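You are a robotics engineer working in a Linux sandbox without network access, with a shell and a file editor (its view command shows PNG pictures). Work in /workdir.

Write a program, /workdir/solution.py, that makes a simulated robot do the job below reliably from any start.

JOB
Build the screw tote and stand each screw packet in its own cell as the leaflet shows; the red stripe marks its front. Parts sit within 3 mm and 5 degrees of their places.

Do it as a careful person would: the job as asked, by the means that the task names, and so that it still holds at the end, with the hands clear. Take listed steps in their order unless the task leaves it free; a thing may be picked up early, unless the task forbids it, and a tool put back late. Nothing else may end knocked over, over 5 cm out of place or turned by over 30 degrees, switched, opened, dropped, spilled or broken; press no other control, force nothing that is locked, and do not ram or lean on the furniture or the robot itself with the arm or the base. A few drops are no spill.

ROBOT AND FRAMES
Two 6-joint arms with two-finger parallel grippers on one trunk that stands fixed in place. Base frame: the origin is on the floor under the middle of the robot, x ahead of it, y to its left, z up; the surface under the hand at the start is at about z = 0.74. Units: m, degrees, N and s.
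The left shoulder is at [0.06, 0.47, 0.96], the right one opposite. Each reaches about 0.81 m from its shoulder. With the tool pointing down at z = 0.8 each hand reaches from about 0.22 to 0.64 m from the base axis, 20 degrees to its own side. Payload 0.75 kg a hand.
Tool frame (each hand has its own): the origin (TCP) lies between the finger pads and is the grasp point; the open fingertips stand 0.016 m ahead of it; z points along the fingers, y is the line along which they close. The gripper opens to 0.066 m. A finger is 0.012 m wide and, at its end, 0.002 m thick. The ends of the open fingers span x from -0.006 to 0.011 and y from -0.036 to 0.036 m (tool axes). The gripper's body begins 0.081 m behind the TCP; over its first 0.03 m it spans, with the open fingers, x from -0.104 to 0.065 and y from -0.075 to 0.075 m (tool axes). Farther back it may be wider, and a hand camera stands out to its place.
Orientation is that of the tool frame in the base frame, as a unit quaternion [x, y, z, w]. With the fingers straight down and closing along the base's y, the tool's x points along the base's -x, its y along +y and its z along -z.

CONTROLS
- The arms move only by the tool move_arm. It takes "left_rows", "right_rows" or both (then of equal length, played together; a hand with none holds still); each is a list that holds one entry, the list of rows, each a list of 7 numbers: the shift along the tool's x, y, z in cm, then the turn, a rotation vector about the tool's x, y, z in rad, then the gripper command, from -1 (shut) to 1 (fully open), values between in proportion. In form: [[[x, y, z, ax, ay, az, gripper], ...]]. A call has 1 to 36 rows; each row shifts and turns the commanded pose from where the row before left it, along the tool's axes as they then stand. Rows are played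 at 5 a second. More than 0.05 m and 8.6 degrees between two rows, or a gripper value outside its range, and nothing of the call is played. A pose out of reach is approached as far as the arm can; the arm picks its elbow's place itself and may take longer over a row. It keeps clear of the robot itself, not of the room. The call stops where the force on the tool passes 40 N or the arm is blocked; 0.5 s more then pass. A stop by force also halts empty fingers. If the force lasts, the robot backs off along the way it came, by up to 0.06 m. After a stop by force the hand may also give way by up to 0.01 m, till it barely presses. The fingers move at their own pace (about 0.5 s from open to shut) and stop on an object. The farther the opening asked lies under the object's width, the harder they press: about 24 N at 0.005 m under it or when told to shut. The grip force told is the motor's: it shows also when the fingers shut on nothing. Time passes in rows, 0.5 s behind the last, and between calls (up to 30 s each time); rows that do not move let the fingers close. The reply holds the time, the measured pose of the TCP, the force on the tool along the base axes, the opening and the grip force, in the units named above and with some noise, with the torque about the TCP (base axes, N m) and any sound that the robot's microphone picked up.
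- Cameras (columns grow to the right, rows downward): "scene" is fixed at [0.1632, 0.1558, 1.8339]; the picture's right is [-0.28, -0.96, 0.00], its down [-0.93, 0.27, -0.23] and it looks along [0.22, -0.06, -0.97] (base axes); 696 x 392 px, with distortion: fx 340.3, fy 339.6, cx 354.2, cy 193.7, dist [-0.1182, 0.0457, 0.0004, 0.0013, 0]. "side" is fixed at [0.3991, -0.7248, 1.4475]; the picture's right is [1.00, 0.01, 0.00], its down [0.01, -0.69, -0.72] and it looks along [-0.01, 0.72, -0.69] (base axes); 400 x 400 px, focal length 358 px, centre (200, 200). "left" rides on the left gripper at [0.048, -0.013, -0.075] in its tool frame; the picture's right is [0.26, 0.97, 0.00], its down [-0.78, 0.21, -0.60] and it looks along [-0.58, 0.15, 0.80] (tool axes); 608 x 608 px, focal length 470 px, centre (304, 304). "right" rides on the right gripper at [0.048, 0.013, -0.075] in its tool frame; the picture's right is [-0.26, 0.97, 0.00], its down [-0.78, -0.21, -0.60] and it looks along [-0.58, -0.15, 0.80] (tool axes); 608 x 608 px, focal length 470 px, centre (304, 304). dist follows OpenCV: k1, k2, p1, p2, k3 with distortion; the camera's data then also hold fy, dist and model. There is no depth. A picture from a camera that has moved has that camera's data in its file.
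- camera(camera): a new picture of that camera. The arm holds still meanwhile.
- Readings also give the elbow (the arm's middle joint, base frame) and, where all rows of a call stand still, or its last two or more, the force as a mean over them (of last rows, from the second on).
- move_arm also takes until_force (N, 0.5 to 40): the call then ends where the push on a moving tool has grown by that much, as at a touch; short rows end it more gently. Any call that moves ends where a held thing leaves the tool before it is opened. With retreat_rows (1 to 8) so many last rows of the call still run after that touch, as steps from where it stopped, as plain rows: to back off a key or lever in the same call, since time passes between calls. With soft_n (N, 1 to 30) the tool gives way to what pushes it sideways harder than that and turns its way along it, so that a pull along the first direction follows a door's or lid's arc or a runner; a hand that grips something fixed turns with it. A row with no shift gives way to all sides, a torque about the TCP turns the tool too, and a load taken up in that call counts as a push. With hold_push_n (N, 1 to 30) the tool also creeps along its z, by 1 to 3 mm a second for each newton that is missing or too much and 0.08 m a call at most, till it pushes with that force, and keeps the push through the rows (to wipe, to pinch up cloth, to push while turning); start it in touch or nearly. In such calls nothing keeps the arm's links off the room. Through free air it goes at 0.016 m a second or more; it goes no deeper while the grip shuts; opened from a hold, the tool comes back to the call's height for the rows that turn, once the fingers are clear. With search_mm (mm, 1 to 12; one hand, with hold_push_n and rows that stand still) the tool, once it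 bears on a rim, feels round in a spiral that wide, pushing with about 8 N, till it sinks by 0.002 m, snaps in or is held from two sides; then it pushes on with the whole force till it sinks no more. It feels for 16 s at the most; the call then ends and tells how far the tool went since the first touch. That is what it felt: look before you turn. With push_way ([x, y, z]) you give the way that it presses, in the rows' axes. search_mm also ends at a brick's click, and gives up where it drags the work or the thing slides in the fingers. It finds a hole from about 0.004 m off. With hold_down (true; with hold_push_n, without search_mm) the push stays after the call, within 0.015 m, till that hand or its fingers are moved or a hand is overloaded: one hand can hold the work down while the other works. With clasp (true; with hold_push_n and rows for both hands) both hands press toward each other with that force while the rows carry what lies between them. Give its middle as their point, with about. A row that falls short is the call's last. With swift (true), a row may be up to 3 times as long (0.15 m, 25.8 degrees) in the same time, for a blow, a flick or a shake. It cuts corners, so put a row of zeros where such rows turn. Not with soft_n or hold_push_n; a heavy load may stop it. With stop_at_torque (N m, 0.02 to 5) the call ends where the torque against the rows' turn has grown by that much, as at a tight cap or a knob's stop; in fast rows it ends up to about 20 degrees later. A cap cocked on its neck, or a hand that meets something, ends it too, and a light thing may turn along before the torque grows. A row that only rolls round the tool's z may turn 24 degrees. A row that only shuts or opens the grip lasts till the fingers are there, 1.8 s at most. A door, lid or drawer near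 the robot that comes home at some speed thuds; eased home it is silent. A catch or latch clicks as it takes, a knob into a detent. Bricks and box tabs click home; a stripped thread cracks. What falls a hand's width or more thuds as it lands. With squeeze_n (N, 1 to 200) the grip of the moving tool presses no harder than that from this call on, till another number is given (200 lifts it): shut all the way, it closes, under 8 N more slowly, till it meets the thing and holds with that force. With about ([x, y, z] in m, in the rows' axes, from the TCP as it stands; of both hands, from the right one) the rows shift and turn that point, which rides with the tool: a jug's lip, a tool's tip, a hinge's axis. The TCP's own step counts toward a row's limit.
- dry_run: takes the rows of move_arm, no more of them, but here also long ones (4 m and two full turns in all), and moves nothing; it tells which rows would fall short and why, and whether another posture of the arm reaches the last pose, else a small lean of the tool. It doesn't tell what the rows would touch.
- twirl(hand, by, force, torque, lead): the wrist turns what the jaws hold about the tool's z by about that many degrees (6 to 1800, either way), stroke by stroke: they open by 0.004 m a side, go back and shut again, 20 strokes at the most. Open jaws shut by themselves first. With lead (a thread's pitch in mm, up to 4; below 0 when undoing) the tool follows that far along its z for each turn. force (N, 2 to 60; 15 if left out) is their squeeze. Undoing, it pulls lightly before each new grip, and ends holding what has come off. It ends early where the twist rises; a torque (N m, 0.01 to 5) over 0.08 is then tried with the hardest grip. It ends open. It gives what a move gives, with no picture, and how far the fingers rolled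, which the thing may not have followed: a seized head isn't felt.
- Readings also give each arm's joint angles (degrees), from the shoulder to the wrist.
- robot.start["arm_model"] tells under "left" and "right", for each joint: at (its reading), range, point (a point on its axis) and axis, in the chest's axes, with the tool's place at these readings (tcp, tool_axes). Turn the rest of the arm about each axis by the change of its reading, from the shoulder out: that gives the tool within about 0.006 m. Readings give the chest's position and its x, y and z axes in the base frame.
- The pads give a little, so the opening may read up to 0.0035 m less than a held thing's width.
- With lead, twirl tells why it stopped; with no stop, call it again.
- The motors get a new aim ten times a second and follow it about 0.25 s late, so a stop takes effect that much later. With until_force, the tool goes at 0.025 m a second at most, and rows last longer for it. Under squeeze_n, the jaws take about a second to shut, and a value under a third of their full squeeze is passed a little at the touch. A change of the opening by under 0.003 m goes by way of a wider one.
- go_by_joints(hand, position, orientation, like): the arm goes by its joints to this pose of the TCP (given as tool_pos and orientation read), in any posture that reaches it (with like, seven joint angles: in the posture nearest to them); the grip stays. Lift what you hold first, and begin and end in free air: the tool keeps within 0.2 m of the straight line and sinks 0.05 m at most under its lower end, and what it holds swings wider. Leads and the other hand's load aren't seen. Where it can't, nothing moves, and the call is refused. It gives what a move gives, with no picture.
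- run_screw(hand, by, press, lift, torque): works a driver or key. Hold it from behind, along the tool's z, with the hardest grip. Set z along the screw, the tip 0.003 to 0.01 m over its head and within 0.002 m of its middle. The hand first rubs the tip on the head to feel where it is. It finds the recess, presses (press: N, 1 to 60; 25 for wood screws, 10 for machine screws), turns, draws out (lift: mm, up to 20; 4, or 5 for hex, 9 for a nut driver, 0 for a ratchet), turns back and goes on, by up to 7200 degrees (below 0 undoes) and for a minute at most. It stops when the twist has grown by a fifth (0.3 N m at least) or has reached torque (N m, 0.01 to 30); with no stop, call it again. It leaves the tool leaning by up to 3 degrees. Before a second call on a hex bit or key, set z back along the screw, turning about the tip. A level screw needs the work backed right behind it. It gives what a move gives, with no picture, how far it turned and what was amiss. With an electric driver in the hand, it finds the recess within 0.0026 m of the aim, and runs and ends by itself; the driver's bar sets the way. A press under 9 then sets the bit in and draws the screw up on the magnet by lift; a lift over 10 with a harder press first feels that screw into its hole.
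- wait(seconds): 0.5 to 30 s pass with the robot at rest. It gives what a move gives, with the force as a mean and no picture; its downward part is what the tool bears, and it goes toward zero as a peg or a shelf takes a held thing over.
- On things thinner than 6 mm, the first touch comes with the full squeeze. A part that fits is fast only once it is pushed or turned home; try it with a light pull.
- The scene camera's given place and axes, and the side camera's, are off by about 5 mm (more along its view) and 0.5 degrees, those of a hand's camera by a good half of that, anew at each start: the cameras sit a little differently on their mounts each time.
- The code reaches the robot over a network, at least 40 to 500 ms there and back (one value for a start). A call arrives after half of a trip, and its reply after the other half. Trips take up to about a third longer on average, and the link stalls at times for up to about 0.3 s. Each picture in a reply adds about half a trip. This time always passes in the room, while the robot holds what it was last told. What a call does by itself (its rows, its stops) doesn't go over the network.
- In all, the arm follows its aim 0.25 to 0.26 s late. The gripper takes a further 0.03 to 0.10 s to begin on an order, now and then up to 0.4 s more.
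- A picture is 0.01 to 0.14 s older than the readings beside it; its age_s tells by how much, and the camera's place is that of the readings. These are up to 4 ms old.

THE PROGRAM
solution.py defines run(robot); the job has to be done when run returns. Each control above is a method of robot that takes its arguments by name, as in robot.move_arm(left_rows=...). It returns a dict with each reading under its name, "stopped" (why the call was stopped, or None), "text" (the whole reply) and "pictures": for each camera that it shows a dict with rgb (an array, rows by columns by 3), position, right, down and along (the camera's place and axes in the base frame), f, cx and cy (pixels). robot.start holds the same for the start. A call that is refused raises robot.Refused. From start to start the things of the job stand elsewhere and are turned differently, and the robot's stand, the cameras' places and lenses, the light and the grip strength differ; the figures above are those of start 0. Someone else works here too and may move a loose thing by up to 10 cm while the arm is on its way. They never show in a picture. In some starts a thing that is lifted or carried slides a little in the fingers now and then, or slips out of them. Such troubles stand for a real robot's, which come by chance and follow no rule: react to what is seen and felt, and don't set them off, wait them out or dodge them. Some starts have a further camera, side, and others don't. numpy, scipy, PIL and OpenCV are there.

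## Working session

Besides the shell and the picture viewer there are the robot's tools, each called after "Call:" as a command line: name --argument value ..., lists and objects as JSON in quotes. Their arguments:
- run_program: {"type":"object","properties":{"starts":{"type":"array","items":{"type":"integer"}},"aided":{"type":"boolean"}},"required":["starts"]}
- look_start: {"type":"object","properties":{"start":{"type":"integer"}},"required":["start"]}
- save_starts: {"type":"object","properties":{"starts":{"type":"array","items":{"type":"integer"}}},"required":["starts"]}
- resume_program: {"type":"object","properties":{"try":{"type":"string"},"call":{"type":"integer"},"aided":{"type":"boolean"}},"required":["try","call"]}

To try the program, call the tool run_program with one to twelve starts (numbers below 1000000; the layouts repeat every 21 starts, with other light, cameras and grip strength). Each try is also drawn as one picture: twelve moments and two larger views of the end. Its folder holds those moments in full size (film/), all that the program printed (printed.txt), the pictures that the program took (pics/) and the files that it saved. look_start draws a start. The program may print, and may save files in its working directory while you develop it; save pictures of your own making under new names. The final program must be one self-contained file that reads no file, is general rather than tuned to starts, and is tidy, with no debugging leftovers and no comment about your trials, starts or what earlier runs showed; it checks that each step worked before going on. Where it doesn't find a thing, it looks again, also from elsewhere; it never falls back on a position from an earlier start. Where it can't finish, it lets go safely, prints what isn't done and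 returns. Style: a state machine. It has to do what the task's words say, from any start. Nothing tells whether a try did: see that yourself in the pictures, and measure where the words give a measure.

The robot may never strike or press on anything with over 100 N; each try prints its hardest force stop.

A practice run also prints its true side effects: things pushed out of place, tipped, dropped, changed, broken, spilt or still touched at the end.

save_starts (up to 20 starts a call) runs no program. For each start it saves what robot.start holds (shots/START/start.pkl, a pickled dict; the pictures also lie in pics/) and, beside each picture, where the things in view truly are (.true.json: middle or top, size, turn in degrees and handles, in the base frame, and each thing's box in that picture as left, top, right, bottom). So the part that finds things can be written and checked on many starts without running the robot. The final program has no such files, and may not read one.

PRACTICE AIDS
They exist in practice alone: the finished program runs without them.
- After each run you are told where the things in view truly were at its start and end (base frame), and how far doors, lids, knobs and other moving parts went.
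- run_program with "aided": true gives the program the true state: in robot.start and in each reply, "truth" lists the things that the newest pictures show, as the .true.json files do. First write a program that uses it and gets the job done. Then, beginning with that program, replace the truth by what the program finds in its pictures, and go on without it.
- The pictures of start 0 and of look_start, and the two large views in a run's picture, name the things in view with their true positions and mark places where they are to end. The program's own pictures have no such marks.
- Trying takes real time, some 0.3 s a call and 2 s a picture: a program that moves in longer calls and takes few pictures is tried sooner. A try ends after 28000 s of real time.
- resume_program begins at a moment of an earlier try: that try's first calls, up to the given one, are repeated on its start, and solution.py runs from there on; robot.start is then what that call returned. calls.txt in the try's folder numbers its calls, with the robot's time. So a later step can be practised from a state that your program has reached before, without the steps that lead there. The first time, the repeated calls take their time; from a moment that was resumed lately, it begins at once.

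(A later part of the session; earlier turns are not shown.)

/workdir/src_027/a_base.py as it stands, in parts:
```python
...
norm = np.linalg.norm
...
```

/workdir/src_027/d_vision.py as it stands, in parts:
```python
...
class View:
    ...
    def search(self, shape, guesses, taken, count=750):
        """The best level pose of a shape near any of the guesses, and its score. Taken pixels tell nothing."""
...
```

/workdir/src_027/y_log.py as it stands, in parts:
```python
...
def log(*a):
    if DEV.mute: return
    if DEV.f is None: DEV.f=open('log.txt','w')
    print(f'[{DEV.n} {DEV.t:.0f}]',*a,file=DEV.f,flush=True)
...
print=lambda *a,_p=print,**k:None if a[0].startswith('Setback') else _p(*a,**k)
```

```bash
cd /workdir && cat src/h_skills.py
```

```text
# ---------------------------------------------------------------------------------------------
# Skills
# ---------------------------------------------------------------------------------------------

# How far a part's leading edge lies from its middle (mm; below zero for a hole), and its tilt (degrees).
LEADS = {'post': (7, 7, 6), 'rail': (0, -4.6, 8), 'handle': (103, 0, 2.5), 'packet': (0, 0, 0)}
# The way in: height over the rim and shift away from it (mm), and share of the tilt.
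WAY_IN = ((3, 2.2, 1), (-3, 2.2, 1), (-6, -4, 1), (-8, 0, 0))
HANDLE_WAY_IN = ((3, 3, 1), (-4, 3, 1), (-6, -2.5, 1), (-9, -2, 0))
PUSH_STEP = .01     # in a slower push the tote judders, and the packets wander


class Hands:
    def __init__(self, room):
        self.room, self.planner = room, Planner(room)

    def reach(self, arm, joints):
        """Takes the arm to these joint angles if there is a free path."""
        path = self.planner.route(arm, joints) if self.planner.apart(arm, joints) > .045 else None
        if path is None and not arm.other.held and self.park(arm.other):
            path = self.planner.route(arm, joints)
        if path is not None:
            arm.follow(path, free=False)
            arm.sync()
        return path is not None

    def travel(self, arm, pose):
        if not self.reach(arm, arm.solve(pose)):
            raise Trouble(f'the {arm.side} arm finds no free path')

    def park(self, arm, wide=False):
        """Takes the arm out of the way; says whether it had to move."""
        place, way = ([.2, .67, 1.05], 55) if wide else ([.27, .55, 1.0], 0)
        joints = arm.solve(shift(np.multiply(place, [1, arm.outward, 1])) @ about(2, way * DEG * arm.outward) @ DOWN)
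        if arm.joints[0] * arm.outward > joints[0] * arm.outward - 3 * DEG and arm.tool.pose[2, 3] > .98:
            return False
        path = self.planner.route(arm, joints)
        if path is not None:
            arm.follow(path, free=False)
        return path is not None

    def aim(self, arms, points, distance, dislike, solids=None):
        """Points the camera of the better placed of the arms at the points."""
        barred = []

        def rate(sight, poses):
            near = sum(np.exp(-norm(poses[:, :3, 3] - place, axis=1) / .08) for place in barred)
            return dislike(sight, poses) + 8 * near

        for _ in range(4):
            options = [(*self.planner.viewpoint(arm, points, distance, rate, solids), arm) for arm in arms]
            joints, _, arm = min(options, key=lambda option: option[1])
            if joints is None:
                break
            if self.reach(arm, joints):
                arm.set_grip(OPEN)
                return arm
            barred.append(arm.tool_at(joints)[:3, 3])
        raise Trouble('no hand finds a place to look from')

    def look_at(self, *aim):
        return self.room.look(self.aim(*aim))[0]

    def calibrate(self, arm):
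        """Looks at the tote's floor in differing postures, which shows the arm's errors."""
        floor, seen, good = self.room.floor, [], 0

        def dislike(sight, poses):
            return sum(2.5 * np.exp(2 * (sight @ old_sight - 1)) + 2.5 * np.exp(poses[:, :3, 0] @ old_x - 1)
                       for old_sight, old_x in seen) + 4 * np.maximum(sight[:, 2] + (.6 if seen else .9), 0)

        while good < 4:
            view = self.look_at([arm], carry(floor.pose, FLOOR.edges[::8, 0]), .27, dislike)
            seen.append((unit(floor.middle - view.frame.pose[:3, 3]), arm.tool.pose[:3, 0]))
            if self.room.follow(view, [floor]).quality > GOOD_FIT:
                self.room.track(view, [floor])
                good += 1
            elif len(seen) - good > 2:
                self.room.lose(floor)
                raise Missing(f'the {arm.side} camera does not find the floor of the tote')

    def inspect(self, thing):
        """Looks at a thing from close by until it is known how it stands."""
        room, seen = self.room, []

        def dislike(sight, _):
            across = np.abs(sight @ thing.pose[:3, :2]).min(1) * (thing.checked or thing.shape is not POST)
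            return sum(2 * np.exp(3 * (sight @ old - 1)) for old in seen) + 12 * (sight[:, 2] + .75) ** 2 - 2 * across

        if thing.may_lean and not thing.checked:
            room.locate(self.look_round(thing), thing)
        for _ in range(4):
            if thing.facing_known if thing.checked else thing.may_lean:
                break
            view = self.look_at(room.arms, carry(thing.pose, thing.shape.paint), .13 + thing.shape.size, dislike,
                                room.solids([thing]))
            seen.append(unit(thing.middle - view.frame.pose[:3, 3]))
            room.track(view, [thing])
            room.confirm(view, thing)
        if not thing.checked:
            room.lose(thing)
            raise Missing(f'the {thing.name} is not where it was seen')

    def views_of(self, points, distance, solids):
        """Pictures from above and then from ever other sides."""
        seen = []

        def dislike(sight, _):
            return sum(3 * np.exp(3 * (sight @ old - 1)) for old in seen) + 12 * (sight[:, 2] + (.75 if seen else 1.1)) ** 2

        while True:
            view = self.look_at(self.room.arms, points, distance, dislike, solids)
            seen.append(unit(points.mean(0) - view.frame.pose[:3, 3]))
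            yield view

    def look_round(self, thing):
        """Pictures of the place where a thing has come down, each fixed in the room."""
        room, views = self.room, []
        points = thing.middle * [1, 1, 0] + grid((-.05, 0, .05), (-.05, 0, .05), [TABLE_Z + .025])
        for stand, view in zip(room.stands, self.views_of(points, .24 + thing.shape.size, room.solids([thing]))):
            thing.found = False
            room.track(view)
            thing.found = True
            stand.reset(None, view.frame.pose, spread(.4, .08))
            view.frame = stand
            views.append(view)
        return views

    def look_over_tote(self):
        """Pictures of the tote, each tied to its floor."""
        room, floor, views = self.room, self.room.floor, []
        points = carry(floor.pose, grid((-POST_X, 0, POST_X), (-POST_Y, POST_Y), [POST_TOP]) * MM)
        frame = [thing for thing in room.family(floor) if thing.shape.kind != 'packet']
        for view in itertools.islice(self.views_of(points, .24, room.solids(room.family(floor))), len(room.stands) + 2):
            floor.loosen(spread((.5, .5, .1), (.1, .1, .3)))
            if room.follow(view, frame, NUDGED).quality > GOOD_FIT:
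                stand = room.stands[len(views)]
                stand.reset(floor, inverse(floor.pose) @ view.frame.pose, spread(.1, .02))
                view.frame = stand
                views.append(view)
                if stand is room.stands[-1]:
                    return views
        floor.checked = False
        raise Trouble('the tote is not where it was seen')

    def pick(self, thing, move):
        room, arm = self.room, move.arm
        planned = thing.pose
        ready = planned @ move.grasp @ move.cant @ shift(-STAND_OFF * Z)
        spread_to = next((width for width in (OPEN, .05, .035) if width > move.width and
                          self.planner.gap(arm, arm.solve(ready), width, room.solids()) > .006), opening(thing.shape, move.width))
        sweep = arm.solve(raised(planned @ move.grasp, np.array([0, .05])))
        if not arm.other.held and self.planner.apart(arm, sweep).min() < .05:
            self.park(arm.other)
        arm.set_grip(min(arm.grip, spread_to))
        self.travel(arm, ready)
        arm.set_grip(spread_to)
        view, = room.look(arm)
        room.track(view, [thing])
        if not room.confirm(view, thing) or np.any(np.abs(offset(planned, thing.pose)) > spread(6, 8)):
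            raise Trouble(f'the {thing.name} has moved')
        goal = thing.pose @ move.grasp @ move.cant
        arm.set_grip(opening(thing.shape, move.width))
        arm.settle(goal @ shift(-STAND_OFF * Z), 2.5 * MM)
        for back, within in ((.022, 2 * MM), (0, .8 * MM)):
            arm.glide(goal @ shift(-back * Z), step=.006)
            arm.settle(goal @ shift(-back * Z), within)
        if norm(offset(arm.tool.pose, goal)[:3]) > 4 * MM:
            thing.checked = False
            raise Trouble(f'the fingers do not get around the {thing.name}')
        self.grip(thing, move)

    @staticmethod
    def grip(thing, move):
        arm = move.arm
        arm.set_grip(0)
        if not -4 * MM < arm.width - move.width < 2 * MM + .07 * move.width:
            thing.checked = False
            raise Trouble(f'the fingers have not got the {thing.name}')
        arm.held, pinch = thing, arm.tool.pose @ shift(PINCH)
        thing.attach(arm.tool)
        thing.relabel(move.grasp @ move.cant @ inverse(move.grasp))
        thing.loosen(spread((.4, 1.5, .4), (2, .7, 2)), pinch)
        thing.pin(arm.tool, arm.tool.pose @ inverse(move.grasp), spread((50, .4, 50), (1.2, 50, 1)), pinch)
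        thing.loosen(.5 * np.abs(offset(shift(PINCH), move.cant @ shift(PINCH))), pinch)

    def lift(self, arm):
        """Raises the held thing until it is clear of what it stood in."""
        poses = raised(arm.tool.pose, np.arange(.025, .1, .01))
        joints = arm.solve(poses)
        merit = np.minimum(self.planner.clearance(arm, joints, self.room.solids([arm.held])), .005)
        able = arm.leeway(joints) > -6 * DEG
        if able.any():
            arm.glide(poses[able][merit[able].argmax()], step=.006)

    def watch_load(self, arm, view):
        """Finds how the held thing lies in the fingers, where it may have slid."""
        pinch = arm.tool.pose @ shift(PINCH)
        arm.held.loosen(spread((.3, .1, .3), (.4, .4, .2)), pinch)
        slacks = [(spread((2, .2, 2), (1, 4, .5)), pinch), (spread((5, .4, 5), (3, 12, 2)), pinch),
                  (spread((7, .4, 7), (2, 25, 2)), pinch)]
        return self.room.follow(view, [arm.held], slacks)

    def find_load(self, arm):
        """Looks at the held thing, if need be with the other hand's camera too."""
        thing, seen = arm.held, []
        view, = self.room.look(arm)
        self.room.track(view)

        def dislike(sight, _):
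            return sum(2 * np.exp(4 * (sight @ old - 1)) for old in seen) - 3 * np.abs(sight @ arm.tool.pose[:3, 1])

        while self.watch_load(arm, view).quality < GOOD_FIT and len(seen) < 2:
            view = self.look_at([arm.other], carry(thing.pose, thing.shape.paint), .14 + 1.2 * thing.shape.size, dislike,
                                self.room.solids([thing]))
            seen.append(unit(thing.middle - view.frame.pose[:3, 3]))

    def take_over(self, move):
        """Brings the hands together, and has the empty one grip what the other holds."""
        giver = move.arm.other
        self.find_load(giver)
        self.park(move.arm)
        move.arm.set_grip(opening(giver.held.shape, move.width))
        if not self.reach(giver, self.planner.meeting(move)):
            raise Trouble(f'the {giver.side} arm finds no free path')
        self.watch_load(giver, *self.room.look(giver))
        self.pick(giver.held, move)
        giver.held = None

    def withdraw(self, arm):
        """Takes the hand off a thing that the other one holds."""
        arm.set_grip(min(arm.width + .014, OPEN))
        self.back_off(arm)
        self.park(arm)

    def let_go(self, arm, width, parent=None):
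        thing, arm.held = arm.held, None
        thing.attach(parent)
        arm.set_grip(width)
        self.back_off(arm)

    @staticmethod
    def back_off(arm):
        """Draws the open hand back; the slow start takes up the joints' slack, so that it does not swerve."""
        start, taut, near, far = arm.tool.pose @ shift(-np.outer([0, .001, .013, STAND_OFF], Z))
        try:
            arm.follow([*arm.line(taut, .0006, start), *arm.line(near, .0031, taut), *arm.line(far, .015, near)])
        except Stopped:
            arm.set_grip(min(arm.grip + .004, OPEN))
            arm.glide(far, step=.006)

    def touch_down(self, move):
        """Brings the held thing down on the table."""
        arm, thing = move.arm, move.arm.held
        self.travel(arm, raised(move.target, .025) @ inverse(thing.local))
        self.find_load(arm)
        goal = move.target @ inverse(thing.local)
        arm.glide(raised(goal, .005), step=.007)
        arm.glide(raised(goal, -.001), step=.002, free=False)

    def put(self, move):
        thing = move.arm.held
        self.touch_down(move)
        self.let_go(move.arm, opening(thing.shape, move.width))
        self.room.rest(thing)

    def regrip(self, move):
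        """Stands the held board on the table and takes it anew, with the fingers too near for it to fall."""
        arm, thing = move.arm, move.arm.held
        self.touch_down(self.planner.aside(move))
        arm.held = None
        thing.attach(None)
        arm.set_grip(move.width + 5 * MM)
        self.room.rest(thing)
        arm.glide(thing.pose @ move.grasp, step=.004)
        self.grip(thing, move._replace(cant=IDENTITY))
        self.lift(arm)

    def lower_and_let_go(self, arm):
        """Sets the held thing on whatever lies under it."""
        poses = raised(arm.tool.pose, -np.arange(0, .3, .003))
        touching = self.planner.clearance(arm, arm.solve(poses), self.room.solids([arm.held])) < .002
        arm.glide(poses[touching.argmax()], step=.006)
        self.let_go(arm, min(arm.width + .008, OPEN))

    def drag_floor(self, stops):
        """Slides the floor along the table, with a fingertip in each of its slots."""
        floor, planner = self.room.floor, self.planner
        poses, solids = np.array([floor.pose, *stops]), self.room.solids([floor])
        costs = sum(planner.crowding(FLOOR, pose, cost, solids, opening, 0)
                    for pose, cost in zip(poses, planner.ease(FLOOR, poses)))
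        if not np.isfinite(costs.min()):
            half = offset(floor.pose, stops[0]) / 2
            if norm(half[:3]) < .02:
                raise Trouble('no hand can draw the floor of the tote near')
            return self.drag_floor([floor.pose @ motion(half)])
        hold = grasps(FLOOR)
        side, index = divmod(costs.argmin(), len(hold.poses))
        arm = self.room.arms[side]
        self.pick(floor, Carry(arm, hold.poses[index], hold.widths[index], stops[-1], True))
        for stop in stops:
            arm.glide(stop @ inverse(floor.local), step=.008, free=False)
        self.let_go(arm, opening(FLOOR, hold.widths[index]))
        return self.room.rest(floor)

    def push_tote(self, way):
        """Pushes the tote along the table, with both fingertips against the rim of its floor."""
        floor, solids = self.room.floor, self.room.solids()
        facing = floor.pose @ (IDENTITY if rotate(floor.pose, Y) @ way > 0 else HALF_TURN)
        across, ahead, _ = rotate(inverse(facing), way)
        contact = facing @ shift([-.085 * across / ahead, -.085, -.009]) @ about(2, math.pi / 2)
        options = []
        for arm, lean, roll in itertools.product(self.room.arms, np.arange(-10, 56, 5) * DEG, (0, math.pi)):
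            tool = contact @ about(1, -lean) @ about(2, roll) @ DOWN @ shift(-FINGERTIP)
            poses = shift([-.012 * unit(way) + .03 * Z, -.012 * unit(way), way, way + .03 * unit(way)]) @ tool
            joints = arm.solve(poses)
            if self.planner.gap(arm, joints[:2], OPEN, solids).min() > .002:
                options.append((min(arm.leeway(joints).min(), .2) - .2 * abs(lean - 35 * DEG), arm, poses))
        merit, arm, (above, ready, end, _) = max(options, key=lambda option: option[0], default=(-1, None, [None] * 4))
        if merit < -.1:
            raise Trouble('no hand can push the tote')
        self.park(arm.other)
        self.travel(arm, above)
        arm.set_grip(OPEN)
        arm.glide(ready)
        arm.settle(ready)
        try:
            shares = (1 - np.cos(np.linspace(0, math.pi, 3 + int(norm(way) / PUSH_STEP)))) / 2
            stroke = shift(np.outer(shares - 1, way + .008 * unit(way)) + .008 * unit(way)) @ end
            arm.follow([*arm.line(stroke[0], .005, ready), *arm.solve(stroke[1:])], free=False)
        finally:
            gone = max((arm.tool.pose - ready)[:3, 3] @ unit(way) - .012, 0)
            floor.reset(None, shift(gone * unit(way)) @ floor.pose, spread((10, 4, .1), (.1, .1, 6)))
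            floor.checked = False
        start = arm.tool.pose
        arm.glide(shift(-.015 * unit(way) + .005 * Z) @ start, shift(-.04 * unit(way) + .05 * Z) @ start, free=False)


class Insertion:
    """Brings the held thing into its seat. The arms are less exact than the fits are tight, so the
    part is tilted, dipped into the opening with one edge, slid against the rim and righted."""

    def __init__(self, hands, move, seat):
        self.hands, self.room, self.planner, self.floor = hands, hands.room, hands.planner, hands.room.floor
        self.arm, self.thing, self.width, self.seat = move.arm, move.arm.held, move.width, seat
        self.watchers = [self.arm]
        *lead, tilt = LEADS.get(seat.shape.kind, (0, 3, 8))
        self.lead, self.tilt = np.array(lead) * MM, tilt * DEG

    @property
    def place(self):
        return self.floor.pose @ self.seat.local

    @property
    def error(self):
        return offset(self.place, self.thing.pose)

    def tool_for(self, height, aside=(0, 0), way=(0, 0)):
        pivot = np.r_[-self.lead * way, self.seat.shape.corners[:, 2].min()]
        tilt = turn(self.tilt * np.cross(Z, np.sign(pivot)))
        return self.place @ shift(np.r_[aside, height] + pivot) @ tilt @ shift(-pivot) @ inverse(self.thing.local)

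    def look(self, *arms):
        """Whether the floor and the held thing are both found."""
        floor = load = False
        for view in self.room.look(*arms):
            floor |= self.room.follow(view, self.room.family(self.floor), NUDGED).quality > GOOD_FIT
            load |= self.hands.watch_load(self.arm, view).quality > GOOD_FIT
        return floor and load

    def call_watcher(self):
        arm, shape = self.arm, self.seat.shape
        points = shape.edges[:, 0]
        points = carry(raised(self.place, self.seat.entry + .003), points[points[:, 2] < points[:, 2].min() + .02][::3])
        seated, entering = self.tool_for(0), self.tool_for(self.seat.entry, way=self.ways()[0])
        arm.claims = arm.solve(np.array([entering, seated, seated @ shift(-STAND_OFF * Z)]))
        try:
            self.hands.aim([arm.other], points, .12 + 1.2 * shape.size, solids=self.room.solids([self.thing]),
                           dislike=lambda sight, _: 8 * (sight[:, 2] + .6) ** 2 + 2 * (sight @ self.place[:3, 0]) ** 2)
        finally:
            arm.claims = []
        self.watchers = [arm.other, arm]

    def ways(self):
        """The directions in which the part can be tilted, the best first."""
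        ways = np.unique(grid((-1, 1), (-1, 1)) * (self.lead != 0), axis=0)
        joints = self.arm.solve(np.array([self.tool_for(self.seat.entry - .003, way=way) for way in ways]))
        gaps = self.planner.gap(self.arm, joints, self.width, self.room.solids([self.thing]))
        merit = np.minimum(gaps / .005, 1) + np.minimum(self.arm.leeway(joints) / (15 * DEG), 1)
        return ways[np.argsort(self.arm.tool_at(joints)[:, 2, 2] - merit)]

    def approach(self):
        arm = self.arm
        self.hands.travel(arm, self.tool_for(self.seat.entry + .018))
        self.thing.loosen(spread((1, 0, 1), (0, 1, 0)), arm.tool.pose @ shift(PINCH))
        if not self.look(arm) or self.thing.doubt(self.floor)[:2].max() > (.4 if self.tilt else .9) * MM:
            self.call_watcher()
            if not self.look(arm.other):
                raise Trouble(f'the {self.thing.name} is not seen over the tote')
        joints = arm.solve(self.tool_for(0))
        if arm.leeway(joints) < -5 * DEG or self.planner.gap(arm, joints, self.width, self.room.solids([self.thing])) < -.003:
            raise Trouble(f'the {self.thing.name} has slid too far in the fingers')

    def enter(self, way):
        arm, entry = self.arm, self.seat.entry
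        above, *onward = (self.tool_for(entry + height * MM, aside * MM * way, tilt * way)
                          for height, aside, tilt in (HANDLE_WAY_IN if self.seat.shape is HANDLE else WAY_IN))
        arm.glide(raised(above, .003), step=.006)
        arm.settle(above)
        arm.glide(*onward, step=.0018, free=False)
        self.look(*self.watchers)
        error = self.error
        return error[2] + abs(error[4]) * self.seat.shape.corners[:, 0].max() < entry - .003

    def lower(self):
        """Pushes the part down its guides, and pecks where it sticks."""
        stuck = False
        for _ in range(20):
            height, aside = self.error[2], RANDOM.normal(size=2) * .5 * MM * stuck
            goal = max(height - (.007 if stuck else .012), -.003)
            self.arm.glide(*[self.tool_for(height + .002, aside)] * stuck, self.tool_for(goal, aside), step=.003, free=False)
            stuck = bool(self.error[2] > goal + .003)
            if goal < -.002 and self.error[2] < 1.5 * MM:
                return True
        return False

    def parting(self):
        """How wide the fingers leave the seated part: wider than they must, where there is room."""
        arm, solids = self.arm, self.room.solids([self.thing])
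        least = release(self.seat.shape, max(arm.width, self.width - .5 * MM))
        widths = np.arange(least, self.width + 9 * MM, 1.7 * MM)
        gaps = np.array([self.planner.gap(arm, arm.joints, width, solids) for width in widths])
        return widths[gaps > np.clip(gaps[0] - .3 * MM, 0, .008)].max(initial=least)

    def finish(self):
        """Lowers the part and lets go if it sits right. One that has play is set down anew until it is centred."""
        arm, loose = self.arm, self.seat.shape.kind == 'packet'
        for within in (1.1, 1.1, 1.3, 1.5, 1.8, 2.2) if loose else (3,):
            if loose and self.error[2] < .003:
                arm.glide(raised(arm.tool.pose, .002), self.tool_for(.003), step=.002, free=False)
                arm.settle(self.tool_for(.003))
            if not self.lower():
                break
            self.look(*self.watchers)
            error = np.abs(self.error)
            if norm(error[:2]) < within * MM and np.all(error < spread(1.6, (4, 1.5, 2.5)) + self.thing.doubt(self.floor)):
                self.seat.thing, self.thing.seat = self.thing, self.seat
                self.hands.let_go(arm, self.parting(), self.floor)
                self.thing.reset(self.floor, self.seat.local, spread((.5, .5, .3), 1))
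                return True
        return False

    def run(self):
        if norm(self.error[:2]) < .012 and self.error[2] < self.seat.entry and norm(self.error[3:]) < .3 and self.finish():
            return
        self.hands.lift(self.arm)
        self.approach()
        for attempt in range(6):
            ways = self.ways()
            if self.enter(ways[attempt // 2 % len(ways)]) and self.finish():
                return
            self.arm.glide(raised(self.arm.tool.pose, self.seat.entry + .008 - self.error[2]), step=.004, free=False)
            if len(self.watchers) == 1:
                self.call_watcher()
            self.look(*self.watchers)
        raise Trouble(f'the {self.thing.name} does not go in')
```

```bash
cd /workdir && for d in runs/027_start*; do echo "== $d"; awk '/STATE tidy/&&!t{t=1; for(i=n-5;i<=n;i++) printf "%s\n", a[i]} /AUDIT.*packet/{a[++n]=$0; if(t)print} t&&/PUSH|TROUBLE|PLAN/{print}' $d/log.txt | sed -E 's/ +/ /g; s/\[ /[/g' | cut -c1-110; done > v/push.txt; head -32 v/push.txt; cat src/y_log.py | grep -n -A8 "audit"
```

```text
== runs/027_start100024
[917 1633] AUDIT red packet True 0.41 [-0.5 -1. -0. 0.2 0.1 0.2] [(36, 1.0), (2, 0.0), (38, 0.82)]
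[917 1633] AUDIT green packet True 0.54 [-1.5 0.6 -0.1 -0. -0. 0.4] [(14, 1.0), (16, 1.0), (24, 0.92)]
[917 1633] AUDIT blue packet True 0.20 [-0.6 -0. -0.1 -0. 0. 0.3] [(18, 0.83), (44, 0.82), (40, 0.93)]
[917 1633] AUDIT purple packet True 0.10 [-0.2 0.2 0. 0.2 -0.2 -0.1] [(24, 0.71), (47, 0.98), (40, 0.97)]
[917 1633] AUDIT orange packet True 0.19 [-0.3 0.4 -0.1 -0.1 -0.1 0.4] [(22, 0.86), (57, 0.88), (42, 1.0)]
[917 1633] AUDIT yellow packet True 0.57 [-1.5 -0.6 -0. 0.1 -0.2 0.2] [(36, 1.0), (0, 0.0), (26, 1.0)]
[917 1633] PUSH 0.01 [65. 0. 0.]
[936 1686] AUDIT red packet True 0.31 [0. -0.8 -0.1 0.1 0.1 0.4] [(30, 0.8), (28, 0.96), (47, 0.96)]
[936 1686] AUDIT green packet True 0.48 [-1.3 0.7 -0. 0. 0.1 -0.2] [(21, 0.95), (28, 1.0), (53, 0.91)]
[936 1686] AUDIT blue packet True 0.07 [0.2 -0.2 -0.1 -0.3 -0.1 -0. ] [(40, 0.95), (32, 0.84), (0, 0.0)]
[936 1686] AUDIT purple packet True 0.06 [0.2 0. -0. -0. -0. -0.3] [(36, 0.81), (13, 1.0), (26, 0.92)]
[936 1686] AUDIT orange packet True 0.22 [0.2 0.5 -0. -0.2 -0.1 0.3] [(36, 1.0), (19, 0.89), (0, 0.0)]
[936 1686] AUDIT yellow packet True 0.47 [-1.3 -0.2 0. 0.2 -0.1 0.3] [(26, 1.0), (28, 1.0), (54, 0.96)]
[936 1686] PUSH 0.016 [80. 0. 0.]
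[957 1728] AUDIT red packet True 0.34 [0.4 -0.7 -0.2 0.4 0.1 0.2] [(25, 1.0), (27, 1.0), (32, 0.97)]
[957 1728] AUDIT green packet True 0.36 [-0.9 0.7 -0. -0. 0.1 0. ] [(45, 0.89), (45, 0.91), (0, 0.0)]
[957 1728] AUDIT blue packet True 0.12 [0.4 0.1 -0.1 0.1 -0. -0.1] [(25, 1.0), (10, 0.6), (55, 0.78)]
[957 1728] AUDIT purple packet True 0.15 [0.4 -0.2 -0.1 -0.2 0.1 -0.1] [(28, 1.0), (25, 0.88), (42, 0.95)]
[957 1728] AUDIT orange packet True 0.27 [0.4 0.8 -0.1 0.2 -0. 0.2] [(29, 0.97), (17, 0.94), (63, 0.86)]
[957 1728] AUDIT yellow packet True 0.58 [-1.9 -0.4 -0. -0. 0.3 0.2] [(36, 1.0), (33, 0.97), (10, 0.6)]
[957 1728] PLAN holder left from [542. 631. 750.] to [337. 99. 740.] lean 0 0 at [0. 0. 10.] w 0.04 final True
== runs/027_start100025
[960 1873] AUDIT red packet True 0.50 [-1.4 0.8 -0.2 0.1 0.1 0. ] [(18, 1.0), (40, 1.0), (50, 0.96)]
[960 1873] AUDIT green packet True 0.22 [-0.2 0.8 -0.1 0.2 0.1 -0.2] [(26, 0.92), (41, 0.9), (49, 0.96)]
[960 1873] AUDIT blue packet True 0.44 [-1.1 -0.6 -0.1 0.1 0. 0.1] [(36, 0.92), (20, 1.0), (21, 1.0)]
[960 1873] AUDIT purple packet True 0.55 [1.3 0.6 -0.1 -0.2 0.3 0.1] [(42, 1.0), (36, 0.81), (0, 0.0)]
[960 1873] AUDIT orange packet True 0.05 [0.1 0. -0. -0. 0.1 0.2] [(36, 1.0), (23, 1.0), (0, 0.0)]
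[960 1873] AUDIT yellow packet True 0.41 [0.5 -1. -0. 0.2 0.1 0.2] [(26, 1.0), (42, 1.0), (53, 0.92)]
[960 1873] PUSH 0.016 [85. 0. 0.]
[978 1918] AUDIT red packet True 0.56 [-1.4 0.8 -0.1 -0.1 -0.2 -0.1] [(49, 0.96), (36, 0.81), (34, 0.85)]
[978 1918] AUDIT green packet True 0.21 [-0.5 0.5 -0.1 0.2 0. -0.3] [(29, 1.0), (24, 0.96), (47, 0.98)]
61:@wrap(Room,'audit')
62-def _(old,s,views,th):
63-    DEV.mute=True;r=old(s,views,th);fs=[Fit(v,[th],s.present) for v in views];DEV.mute=False
64-    log('  AUDIT',th.name,r,f'{th.seat.misfit():.2f}',six(offset(th.seat.local,th.local)).round(1),[(f.count,round(float(f.quality),2)) for f in fs]);return r
65-def _state(name):
66-    @wrap(Job,name)
67-    def _(old,s):
68-        log('STATE',name,s.thing and s.thing.name,f'real {_t.time()-DEV.t0:.0f} cpu {_t.process_time():.0f}');open(f's{DEV.n:04d}_{name}.snap','wb').write(freeze(s,DEV.robot))
69-        if name in('choose','tidy') and s.thing and s.thing.seat: log('  SEATED',s.thing.name,six(offset(s.thing.seat.local,s.thing.local)))
```

```bash
cd /workdir && cat > pu.py <<'E'
"""pu.py RUN: packet creep per push stroke; final audit"""
import sys,glob,re,numpy as np
np.set_printoptions(precision=1,suppress=True,linewidth=200)
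rows=[]
for d in sorted(sum([glob.glob(f'runs/{r}_*') for r in sys.argv[1:]],[])):
    cur={};pend=None;mend=[];tidy=False
    for l in open(d+'/log.txt'):
        if 'STATE tidy' in l: tidy=True
        m=re.search(r'AUDIT (\w+) packet \w+ \S+ \[(.*?)\]',l)
        if m:
            cur[m[1]]=np.array(m[2].split(),float)
            if m[1]=='yellow' and pend:
                D=np.array([cur[k]-pend[2][k] for k in cur]);rows.append((pend[0],pend[1],d[-6:],D[:,:2].mean(0),np.linalg.norm(D[:,:2],axis=1).max().round(1)));pend=None
        m=re.search(r'PUSH (\S+) \[(.*?)\]',l)
        if m and len(cur)==6: pend=(float(m[1]),np.array(m[2].split(),float)[:2],dict(cur))
        m=re.search(r'PLAN (\w+) packet',l)
        if m and m[1] in cur: mend.append(m[1][:3]+'*'*tidy+str(cur[m[1]][:2]))
    print(d[-6:],'final',np.array([np.hypot(*v[:2]) for v in cur.values()]),'mended',*mend)
for r in sorted(rows,key=lambda r:r[0]): print(*r)
E
python3 pu.py 027 028
```

```text
100024 final [0.9 1.9 0.8 1.1 0.4 0.4] mended
100025 final [0.3 1.3 1.5 0.6 1.7 1.7] mended blu[1.7 1.2]
100026 final [0.5 0.9] mended
100027 final [1.1 1.  0.2 0.1 0.3 0.7] mended
100028 final [0.3 0.8 0.7 0.6 1.3 1.3] mended
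100029 final [0.6 0.3 0.5 0.5 0.9 0.9] mended red[-6.8 -0.4] pur[2.7 1. ]
100030 final [1.3 1.5 0.4 0.8 0.4 1.2] mended
100031 final [] mended
100032 final [0.9 0.5 1.8 0.7 0.3 0.9] mended
100033 final [0.4 1.2 0.7 1.4 0.8 0.9] mended red[0.4 2. ] blu[0.2 2.2]
100042 final [1.9 1.4 0.4 0.9 0.3 1.1] mended
100046 final [0.9 0.6 1.8 1.6 0.9 0.8] mended blu[1.1 2.1]
tart55 final [] mended
tart56 final [0.9 1.1] mended ora[0.6 2.3]
tart57 final [0.9 0.2] mended
tart58 final [0.5 0.5 0.5 0.1 0.6 1.4] mended
tart59 final [] mended
tart60 final [] mended
tart61 final [] mended
tart62 final [] mended
tart63 final [0.6 0.6] mended
tart64 final [] mended
tart65 final [0.7 1.5 1.7 1.3 0.5 0.9] mended red[-2.6 -0.4]
tart66 final [] mended
0.006 [65.  0.] 100027 [ 0.3 -0.1] 0.7
0.006 [80.  0.] 100027 [ 0.2 -0. ] 0.8
0.006 [70.  0.] 100028 [-0.2 -0.5] 1.0
0.006 [65.  0.] 100030 [-0.3  0.1] 0.5
0.006 [85.  0.] 100033 [-0.2 -0.5] 0.9
0.006 [90.  0.] 100046 [-0.1 -0.5] 0.8
0.006 [100.   0.] 100046 [ 0.1 -0.4] 0.6
0.01 [65.  0.] 100024 [0.4 0.1] 0.8
0.01 [90.  0.] 100025 [ 0.1 -0.1] 0.5
0.01 [80.  0.] 100028 [-0. -0.] 0.5
0.01 [70.  0.] 100029 [ 0. -0.] 0.3
0.01 [90.  0.] 100032 [ 0. -0.] 0.4
0.01 [90.  0.] 100033 [-0.  0.] 0.4
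0.01 [90.  0.] 100042 [-0.1 -0.2] 0.6
0.016 [80.  0.] 100024 [0.1 0.1] 0.6
0.016 [85.  0.] 100025 [-0.1  0. ] 0.4
0.016 [70.  0.] 100029 [-0.1  0.1] 0.4
0.016 [80.  0.] 100030 [0.  0.1] 0.7
0.016 [100.   0.] 100032 [ 0. -0.] 0.4
0.016 [110.   0.] 100042 [ 0.2 -0.2] 0.6
```

```bash
cd /workdir && W=170 ./lg 027_start100032 940 990 'STATE|TROUBLE|PLAN|LOCATE|holder|DROP' | head -50; ls runs/027_start100032/l*
```

```text
[944 1679] STATE tidy blue packet
[944 1679] PLAN holder left from [632 551 750.] to [404 39 740.] lean 0 0 at [0 0 10.] w 0.04 final True [] 0.0s
[944 1679] STATE pick holder
[947 1686] fit@947 holder n80 q1.00 z1 [0.1 0.5 0.2 -0.1 -0 -0.1]
[954 1697] STATE set_down holder
[956 1702] TROUBLE the left arm stopped: stopped in row 8 (left hand): the held thing left the tool; the commanded pose is now the measured one ['set_down', 'put', 'touch
[956 1702] STATE recover holder
[956 1702] STATE take_stock holder
[967 1721] LOCATE holder True 0.79 [639 455 809.] -> [641 543 750.] [0 0 1.] [0.98, 1.0, 1.0]
[967 1721] STATE take_stock holder
[967 1721] STATE tidy holder
[967 1721] PLAN holder left from [641 543 750.] to [404 39 740.] lean 0 0 at [0 0 10.] w 0.04 final True [] 0.0s
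[967 1721] STATE pick holder
[970 1732] fit@970 holder n81 q1.00 z0 [-0.1 -0 -0.1 0 0 0.1]
[977 1742] STATE set_down holder
[981 1751] fit@981 holder n76 q1.00 z0 [0 -0 -0.1 0 0 -0.1]
[985 1758] STATE tidy holder
[985 1758] STATE finish holder
runs/027_start100032/l0077.jpg
runs/027_start100032/l0077.snap
runs/027_start100032/l0967.jpg
runs/027_start100032/l0967.snap
runs/027_start100032/log.txt
```

```bash
cd /workdir && W=170 ./lg 027_start100031 640 830 'STATE|TROUBLE|PLAN|LOCATE|ERR' | grep -v decide| head -70
```

```text
[644 1151] STATE insert rail
[648 1160] ERR rail True [-1.11 0.8 36.32 0.18 -0.02 -0.47] sd [0.46 0.38 0.99 0.82 0.6 0.24]
[652 1168] ERR rail True [-0.69 0.69 36.66 0.33 0.34 -0.4 ] sd [0.17 0.42 0.3 0.48 0.2 0.28]
[658 1177] ERR rail True [0.84 0.46 12.3 -0.03 -0.34 0.07] sd [0.26 0.29 0.41 0.49 0.35 0.18]
[662 1181] ERR rail True [-0.43 0.74 0.63 0.2 -0.06 -0.11] sd [0.25 0.28 0.4 0.49 0.34 0.18]
[664 1185] STATE choose rail
[665 1185] PLAN rail left from [401 521 748.] to [360 -94 803.] lean 30 30 at [20 0 8.] w 0.022 final True [] 0.1s
[665 1185] STATE pick rail
[676 1200] STATE insert rail
[681 1215] ERR rail True [-0.75 2.91 33.06 0.58 0.77 0.52] sd [0.33 0.36 0.99 0.86 0.67 0.24]
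[686 1224] ERR rail True [0.74 -1.11 18.16 -0.79 1.01 -0.07] sd [0.37 0.41 1.24 0.97 0.86 0.28]
[691 1231] ERR rail True [-0.43 -1.27 27.4 -0.48 2.7 -0.23] sd [0.16 0.19 0.32 0.48 0.31 0.13]
[697 1240] ERR rail True [-0.01 -0.94 17.61 -0.4 3.4 0.06] sd [0.28 0.33 0.97 0.74 0.73 0.24]
[700 1243] ERR rail True [-0.21 -0.53 29.4 -0.94 3.15 0.22] sd [0.14 0.18 0.31 0.46 0.31 0.13]
[700 1243] TROUBLE the left arm cannot follow a line there ['insert', 'run', 'enter', 'glide', 'line']
[700 1243] STATE recover rail
[700 1243] STATE set_down rail
[708 1260] STATE take_stock rail
[708 1260] STATE verify rail
[718 1277] STATE choose rail
[719 1277] PLAN rail left from [511 550 748.] to [360 -94 803.] lean 45 45 at [-20 0 8.] w 0.022 final True [] 0.2s
[719 1277] STATE pick rail
[729 1294] STATE insert rail
[733 1306] ERR rail True [3.01 2.59 41.66 -0.22 -12.13 2.16] sd [0.41 0.28 0.28 0.72 0.15 0.13]
[736 1318] ERR rail True [3.11 3.32 41.79 0.03 -12.02 2.36] sd [0.14 0.23 0.16 0.39 0.17 0.26]
[743 1329] ERR rail True [0.55 -1.27 17.14 -0.39 1.63 -1.49] sd [0.21 0.18 0.18 0.4 0.11 0.12]
[746 1331] ERR rail True [0.92 -0.51 27.3 -0.21 1.63 -1.31] sd [0.19 0.16 0.16 0.35 0.1 0.11]
[752 1340] ERR rail True [0.63 -0.61 18.82 -0.61 -0.29 0 ] sd [0.2 0.16 0.16 0.33 0.1 0.11]
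[755 1343] ERR rail True [0.61 -0.26 28.73 -0.66 -0.15 0.2 ] sd [0.19 0.16 0.15 0.34 0.09 0.11]
[755 1343] TROUBLE the left arm cannot follow a line there ['insert', 'run', 'enter', 'glide', 'line']
[755 1343] STATE recover rail
[756 1347] STATE set_down rail
[764 1364] STATE take_stock rail
[764 1364] STATE verify rail
[774 1383] STATE choose rail
[775 1383] PLAN rail left from [511 530 748.] to [360 -95 803.] lean 30 30 at [20 0 8.] w 0.022 final True [] 0.2s
[775 1383] STATE pick rail
[784 1401] STATE insert rail
[790 1422] ERR rail True [1.64 1.57 34.5 0.43 0.1 0.12] sd [0.32 0.37 0.99 0.86 0.66 0.24]
[796 1432] ERR rail True [0.58 -0.29 17.77 0.28 1.73 0.38] sd [0.38 0.43 1.24 0.93 0.85 0.29]
[801 1439] ERR rail True [-0.06 0.87 29.9 -0.41 0.47 0.53] sd [0.18 0.2 0.32 0.48 0.31 0.14]
[808 1450] ERR rail True [0.26 -1.83 16.96 -0.65 1.85 -0.08] sd [0.15 0.19 0.32 0.43 0.31 0.13]
[811 1452] ERR rail True [-0.37 -1.88 30.14 -1.23 2.01 -0.03] sd [0.15 0.18 0.31 0.42 0.31 0.13]
[811 1452] TROUBLE the left arm cannot follow a line there ['insert', 'run', 'enter', 'glide', 'line']
[811 1452] STATE recover rail
[812 1457] STATE set_down rail
[819 1471] TROUBLE the left arm cannot follow a line there ['set_down', 'put', 'let_go', 'back_off', 'line']
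[819 1471] STATE recover rail
[820 1473] TROUBLE the left arm cannot follow a line there ['recover', 'back_off', 'line']
[820 1473] STATE recover rail
[821 1474] TROUBLE the left arm cannot follow a line there ['recover', 'back_off', 'line']
[821 1474] STATE recover rail
[822 1475] TROUBLE the left arm cannot follow a line there ['recover', 'back_off', 'line']
[822 1475] STATE recover rail
[823 1476] TROUBLE the left arm cannot follow a line there ['recover', 'back_off', 'line']
[823 1476] STATE recover rail
[824 1477] TROUBLE the left arm cannot follow a line there ['recover', 'back_off', 'line']
[824 1477] STATE recover rail
[824 1477] TROUBLE the left arm cannot follow a line there ['recover', 'back_off', 'line']
[824 1477] STATE recover rail
[824 1477] TROUBLE the left arm cannot follow a line there ['recover', 'back_off', 'line']
[824 1477] STATE recover rail
[824 1477] TROUBLE the left arm cannot follow a line there ['recover', 'back_off', 'line']
[824 1477] STATE recover rail
[824 1477] TROUBLE the left arm cannot follow a line there ['recover', 'back_off', 'line']
[824 1477] STATE recover rail
[824 1477] TROUBLE the left arm cannot follow a line there ['recover', 'back_off', 'line']
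[824 1477] STATE recover rail
[824 1477] TROUBLE the left arm cannot follow a line there ['recover', 'back_off', 'line']
[824 1477] STATE recover rail
```

```bash
cd /workdir && W=170 ./lg 027_start100026 740 1030 'STATE|TROUBLE|PLAN|LOCATE|ERR' | grep -v decide| head -50
```

```text
[748 1550] STATE choose red packet
[749 1550] PLAN red packet left from [569 20 773.] to [383 100 758.] lean 30 30 at [0 -10 61.] w 0.052000000000000005 final True [] 0.4s
[749 1550] STATE pick red packet
[762 1576] STATE insert red packet
[766 1586] ERR red packet True [0.34 -0.54 76.29 -0.61 -0.13 0.2 ] sd [0.25 0.36 0.24 0.2 0.23 0.34]
[772 1596] ERR red packet True [-0.63 -0.57 50.27 -0.13 0.49 -0.13] sd [0.23 0.34 0.2 0.2 0.22 0.29]
[777 1605] ERR red packet True [2.07 0.21 0.12 0.12 -0.06 -0.84] sd [0.26 0.28 0.16 0.2 0.24 0.26]
[782 1612] ERR red packet True [2.08 0.14 -0.39 0.11 0.16 -0.59] sd [0.25 0.27 0.16 0.2 0.23 0.27]
[787 1620] ERR red packet True [3.03 2.87 -0.44 0.44 -0.25 -0.29] sd [0.25 0.29 0.16 0.22 0.23 0.27]
[794 1632] ERR red packet False [-0.56 2.21 -0.73 0.23 -0.08 -0.43] sd [0.28 0.32 0.22 0.21 0.23 0.26]
[799 1639] ERR red packet True [1.8 1.18 0.57 1.13 0.02 -1.09] sd [0.28 0.3 0.18 0.21 0.26 0.32]
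[804 1647] ERR red packet True [2.12 1.02 1.11 0.42 -0.38 -0.53] sd [0.25 0.27 0.16 0.2 0.24 0.27]
[810 1663] ERR red packet True [1.83 1.67 69.58 -0.13 -0.57 0.18] sd [0.24 0.33 0.22 0.18 0.21 0.25]
[816 1672] ERR red packet True [-0.08 -0.5 52.06 -0.31 0.25 -0.17] sd [0.24 0.33 0.22 0.19 0.2 0.26]
[824 1687] ERR red packet True [2.72 0.84 1.65 -0.04 -0.38 -0.42] sd [0.24 0.26 0.16 0.2 0.23 0.26]
[835 1706] ERR red packet True [2.81 -0.45 1.53 -0.29 -0.42 -0.5 ] sd [0.24 0.26 0.16 0.2 0.24 0.23]
[841 1714] ERR red packet True [2.77 0.39 1.34 0.91 -0.33 -0.39] sd [0.25 0.27 0.16 0.21 0.24 0.27]
[846 1721] ERR red packet True [2.3 0.49 0.96 0.38 -0.08 -0.34] sd [0.25 0.29 0.16 0.23 0.25 0.27]
[853 1731] ERR red packet True [2.37 0.31 1.46 0.35 -0.27 -0.78] sd [0.23 0.26 0.16 0.21 0.22 0.28]
[859 1739] ERR red packet True [2.76 0.1 1.35 0.05 -0.36 -0.62] sd [0.24 0.27 0.16 0.24 0.24 0.23]
[862 1746] ERR red packet True [0.86 -0.92 67.95 -0.5 -0.38 -0.36] sd [0.23 0.32 0.21 0.19 0.2 0.24]
[869 1756] ERR red packet True [-1.68 -1.65 59.81 0.05 -0.18 0.47] sd [0.22 0.53 0.22 0.21 0.22 0.42]
[872 1760] ERR red packet True [-1.57 -1.03 69.49 -0.4 0.08 -0.43] sd [0.22 0.33 0.21 0.2 0.2 0.26]
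[879 1770] ERR red packet True [-0.66 0.23 53.13 -0.15 0.1 -0.15] sd [0.22 0.33 0.22 0.2 0.21 0.26]
[887 1784] ERR red packet True [3.53 1.04 0.44 0.46 -0.14 -0.57] sd [0.25 0.28 0.16 0.22 0.24 0.27]
[892 1791] ERR red packet True [3.17 1.35 1.47 0.22 -0.4 -0.46] sd [0.24 0.28 0.16 0.23 0.24 0.29]
[902 1808] ERR red packet True [3.34 -0.28 1.55 -0.45 -0.51 -0.44] sd [0.28 0.29 0.16 0.21 0.27 0.31]
[909 1817] ERR red packet True [3.9 1.33 0.9 0.46 -0.82 -0.51] sd [0.24 0.27 0.16 0.19 0.23 0.29]
[915 1826] ERR red packet True [2.91 0.91 1.27 0.13 -0.15 -0.51] sd [0.23 0.27 0.15 0.21 0.24 0.22]
[925 1842] ERR red packet True [3.26 1.26 1.38 0.51 -0.66 -0.49] sd [0.24 0.27 0.15 0.21 0.24 0.22]
[928 1849] ERR red packet True [2.59 1.96 68.92 0.6 -0.63 -0.01] sd [0.23 0.32 0.21 0.18 0.2 0.24]
[935 1859] ERR red packet True [-1.71 -3.39 49.44 -0.59 0.52 0.7 ] sd [0.21 0.47 0.2 0.21 0.22 0.34]
[958 1911] ERR red packet True [1.01 0.51 70.81 0.46 -0.25 -0.6 ] sd [0.24 0.57 0.21 0.25 0.23 0.44]
[966 1923] ERR red packet True [-1.91 -1.12 52.53 -0.15 0.33 0.58] sd [0.22 0.56 0.23 0.24 0.22 0.42]
[973 1935] ERR red packet True [2.98 3 0.61 1.02 -0.28 -1.82] sd [0.25 0.27 0.17 0.21 0.24 0.32]
[982 1949] ERR red packet True [2.89 1.08 1.97 0.1 -0.42 -0.32] sd [0.24 0.26 0.16 0.2 0.23 0.29]
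[993 1968] ERR red packet True [2.79 3.15 1.32 0.52 -0.37 -0.42] sd [0.26 0.28 0.17 0.21 0.25 0.34]
[999 1976] ERR red packet True [2.95 0.34 0.92 0.29 -0.01 -0.42] sd [0.25 0.27 0.15 0.21 0.24 0.31]
[1010 1994] ERR red packet True [3.2 -0.05 0.9 0.06 -0.16 -0.82] sd [0.24 0.27 0.15 0.21 0.25 0.22]
[1015 2001] ERR red packet True [3.52 1.18 0.61 0.56 -0.18 -0.53] sd [0.24 0.26 0.15 0.21 0.23 0.28]
[1018 2008] ERR red packet True [3.15 -0.33 69.1 0.24 -0.21 -0.35] sd [0.23 0.32 0.21 0.2 0.2 0.25]
[1018 2008] TROUBLE the red packet does not go in ['insert', 'run']
[1018 2008] STATE recover red packet
[1018 2008] STATE set_down red packet
[1026 2027] STATE take_stock red packet
```

```bash
cd /workdir && cat dev.py && W=190 ./lg 027_start100032 0 990 'PLAN holder|PLAN floor|LOCATE|TROUBLE'; ls runs/027_start100032/*.snap | grep -E "s0[0-1].*(make_room|pick)|s09[4-9]" | tr '\n' ' '
```

```text
"""offline helpers: from dev import *"""
import glob,pickle,json,sys,time,types
import numpy as np,cv2
from mont import mont
def source(dev=False): return '\n\n'.join(open(f).read() for f in sorted(glob.glob('/workdir/src/[a-w]_*.py')))
S=types.ModuleType('sol');sys.modules['sol']=S
open('/tmp/sol.py','w').write(source()+'\n\n'+open('/workdir/src/x_draw.py').read());exec(compile(open('/tmp/sol.py').read(),'/tmp/sol.py','exec'),S.__dict__)
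globals().update({k:v for k,v in S.__dict__.items() if not k.startswith('__')})
np.set_printoptions(linewidth=200,suppress=True,precision=2)
class Fake:
    class Refused(Exception): pass
    def __init__(s,start): s.start=start
import os
def picfile(run,n):
    """the picture taken by log call n"""
    calls=[l.split() for l in open(f'{run}/calls.txt')];k=sum(c[3]=='camera' for c in calls[:n-1+FIRST(run)])-sum(c[3]=='camera' for c in calls[:FIRST(run)])
    fs=sorted((f for f in glob.glob(f'{run}/pics/*.png') if not os.path.basename(f).startswith('000')),key=lambda f:int(os.path.basename(f).split('_')[0]))
    return fs[k-1]
def FIRST(run): return 0
def snap(run,n):
    if not run.startswith('runs'): run=glob.glob(f'/workdir/runs/{run}*')[0]
    room,frame,pic=thaw(open(f'{run}/v{n:04d}.snap','rb').read())
    vs=sorted(glob.glob(f'{run}/v*.snap'));k=vs.index(f'{run}/v{n:04d}.snap')
    fs=sorted((f for f in glob.glob(f'{run}/pics/*.png')),key=lambda f:int(os.path.basename(f).split('_')[0]))
    pic['rgb']=cv2.imread(fs[k-len(vs)])[...,::-1].copy();return room,room.view(pic,frame)
def top(room,marks=(),name=None):
    im=np.full((560,1100,3),255,np.uint8);P=lambda p:np.c_[550-p[:,1]*700,660-p[:,0]*700].astype(np.int32)
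    t=room.table;cv2.polylines(im,[cv2.convexHull(P(grid(t[:,0],t[:,1])))],True,(0,0,0))
    for a in room.arms:
        cv2.circle(im,tuple(map(int,P(a.shoulder[None])[0])),int(.595*700),(200,200,200))
        m,r=a.balls(a.joints,a.width)
        for c,k in zip(P(m),r): cv2.circle(im,tuple(map(int,c)),int(k*700),(230,230,230))
    C=dict(red=(0,0,255),orange=(0,128,255),yellow=(0,200,200),green=(0,160,0),blue=(255,0,0),purple=(200,0,160))
    for sh,po in [(t.shape,t.pose) for t in room.present]+[room.leaflet]:
        for c in carry(po,sh.corners).reshape(-1,8,3): cv2.polylines(im,[cv2.convexHull(P(c))],True,C.get(sh.tint,(40,70,110)),1,cv2.LINE_AA)
    for c in P(np.array(marks).reshape(-1,3)): cv2.circle(im,tuple(map(int,c)),2,(0,0,0),-1)
    if name: cv2.imwrite(name,im)
    return im
import traceback as _T
sys.excepthook=lambda t,e,tb:print('EXC',repr(e)[:200],[f'{f.name}:{f.line[:70]}' for f in _T.extract_tb(tb)][-2:])
[59 124] TROUBLE the green packet is not where it was seen ['take_stock', 'inspect']
[77 160] LOCATE green packet True 0.77 [341 -357 773.] -> [340 -352 773.] [-0 -0 -1.] [0.92, 0.97, 0.99]
[116 229] PLAN holder left from [404 40 750.] to [630 550 740.] lean 0 0 at [0 0 10.] w 0.04 final True [] 0.1s
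[944 1679] PLAN holder left from [632 551 750.] to [404 39 740.] lean 0 0 at [0 0 10.] w 0.04 final True [] 0.0s
[956 1702] TROUBLE the left arm stopped: stopped in row 8 (left hand): the held thing left the tool; the commanded pose is now the measured one ['set_down', 'put', 'touch_down', 'travel', 'r
[967 1721] LOCATE holder True 0.79 [639 455 809.] -> [641 543 750.] [0 0 1.] [0.98, 1.0, 1.0]
[967 1721] PLAN holder left from [641 543 750.] to [404 39 740.] lean 0 0 at [0 0 10.] w 0.04 final True [] 0.0s
runs/027_start100032/s0080_make_room.snap runs/027_start100032/s0081_pick.snap runs/027_start100032/s0097_make_room.snap runs/027_start100032/s0098_pick.snap runs/027_start100032/s0115_make_room.snap runs/027_start100032/s0116_pick.snap runs/027_start100032/s0136_make_room.snap runs/027_start100032/s0155_pick.snap runs/027_start100032/s0183_pick.snap runs/027_start100032/s0944_pick.snap runs/027_start100032/s0944_tidy.snap runs/027_start100032/s0954_set_down.snap runs/027_start100032/s0956_recover.snap runs/027_start100032/s0956_take_stock.snap runs/027_start100032/s0967_pick.snap runs/027_start100032/s0967_take_stock.snap runs/027_start100032/s0967_tidy.snap runs/027_start100032/s0977_set_down.snap runs/027_start100032/s0985_finish.snap runs/027_start100032/s0985_tidy.snap 
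```

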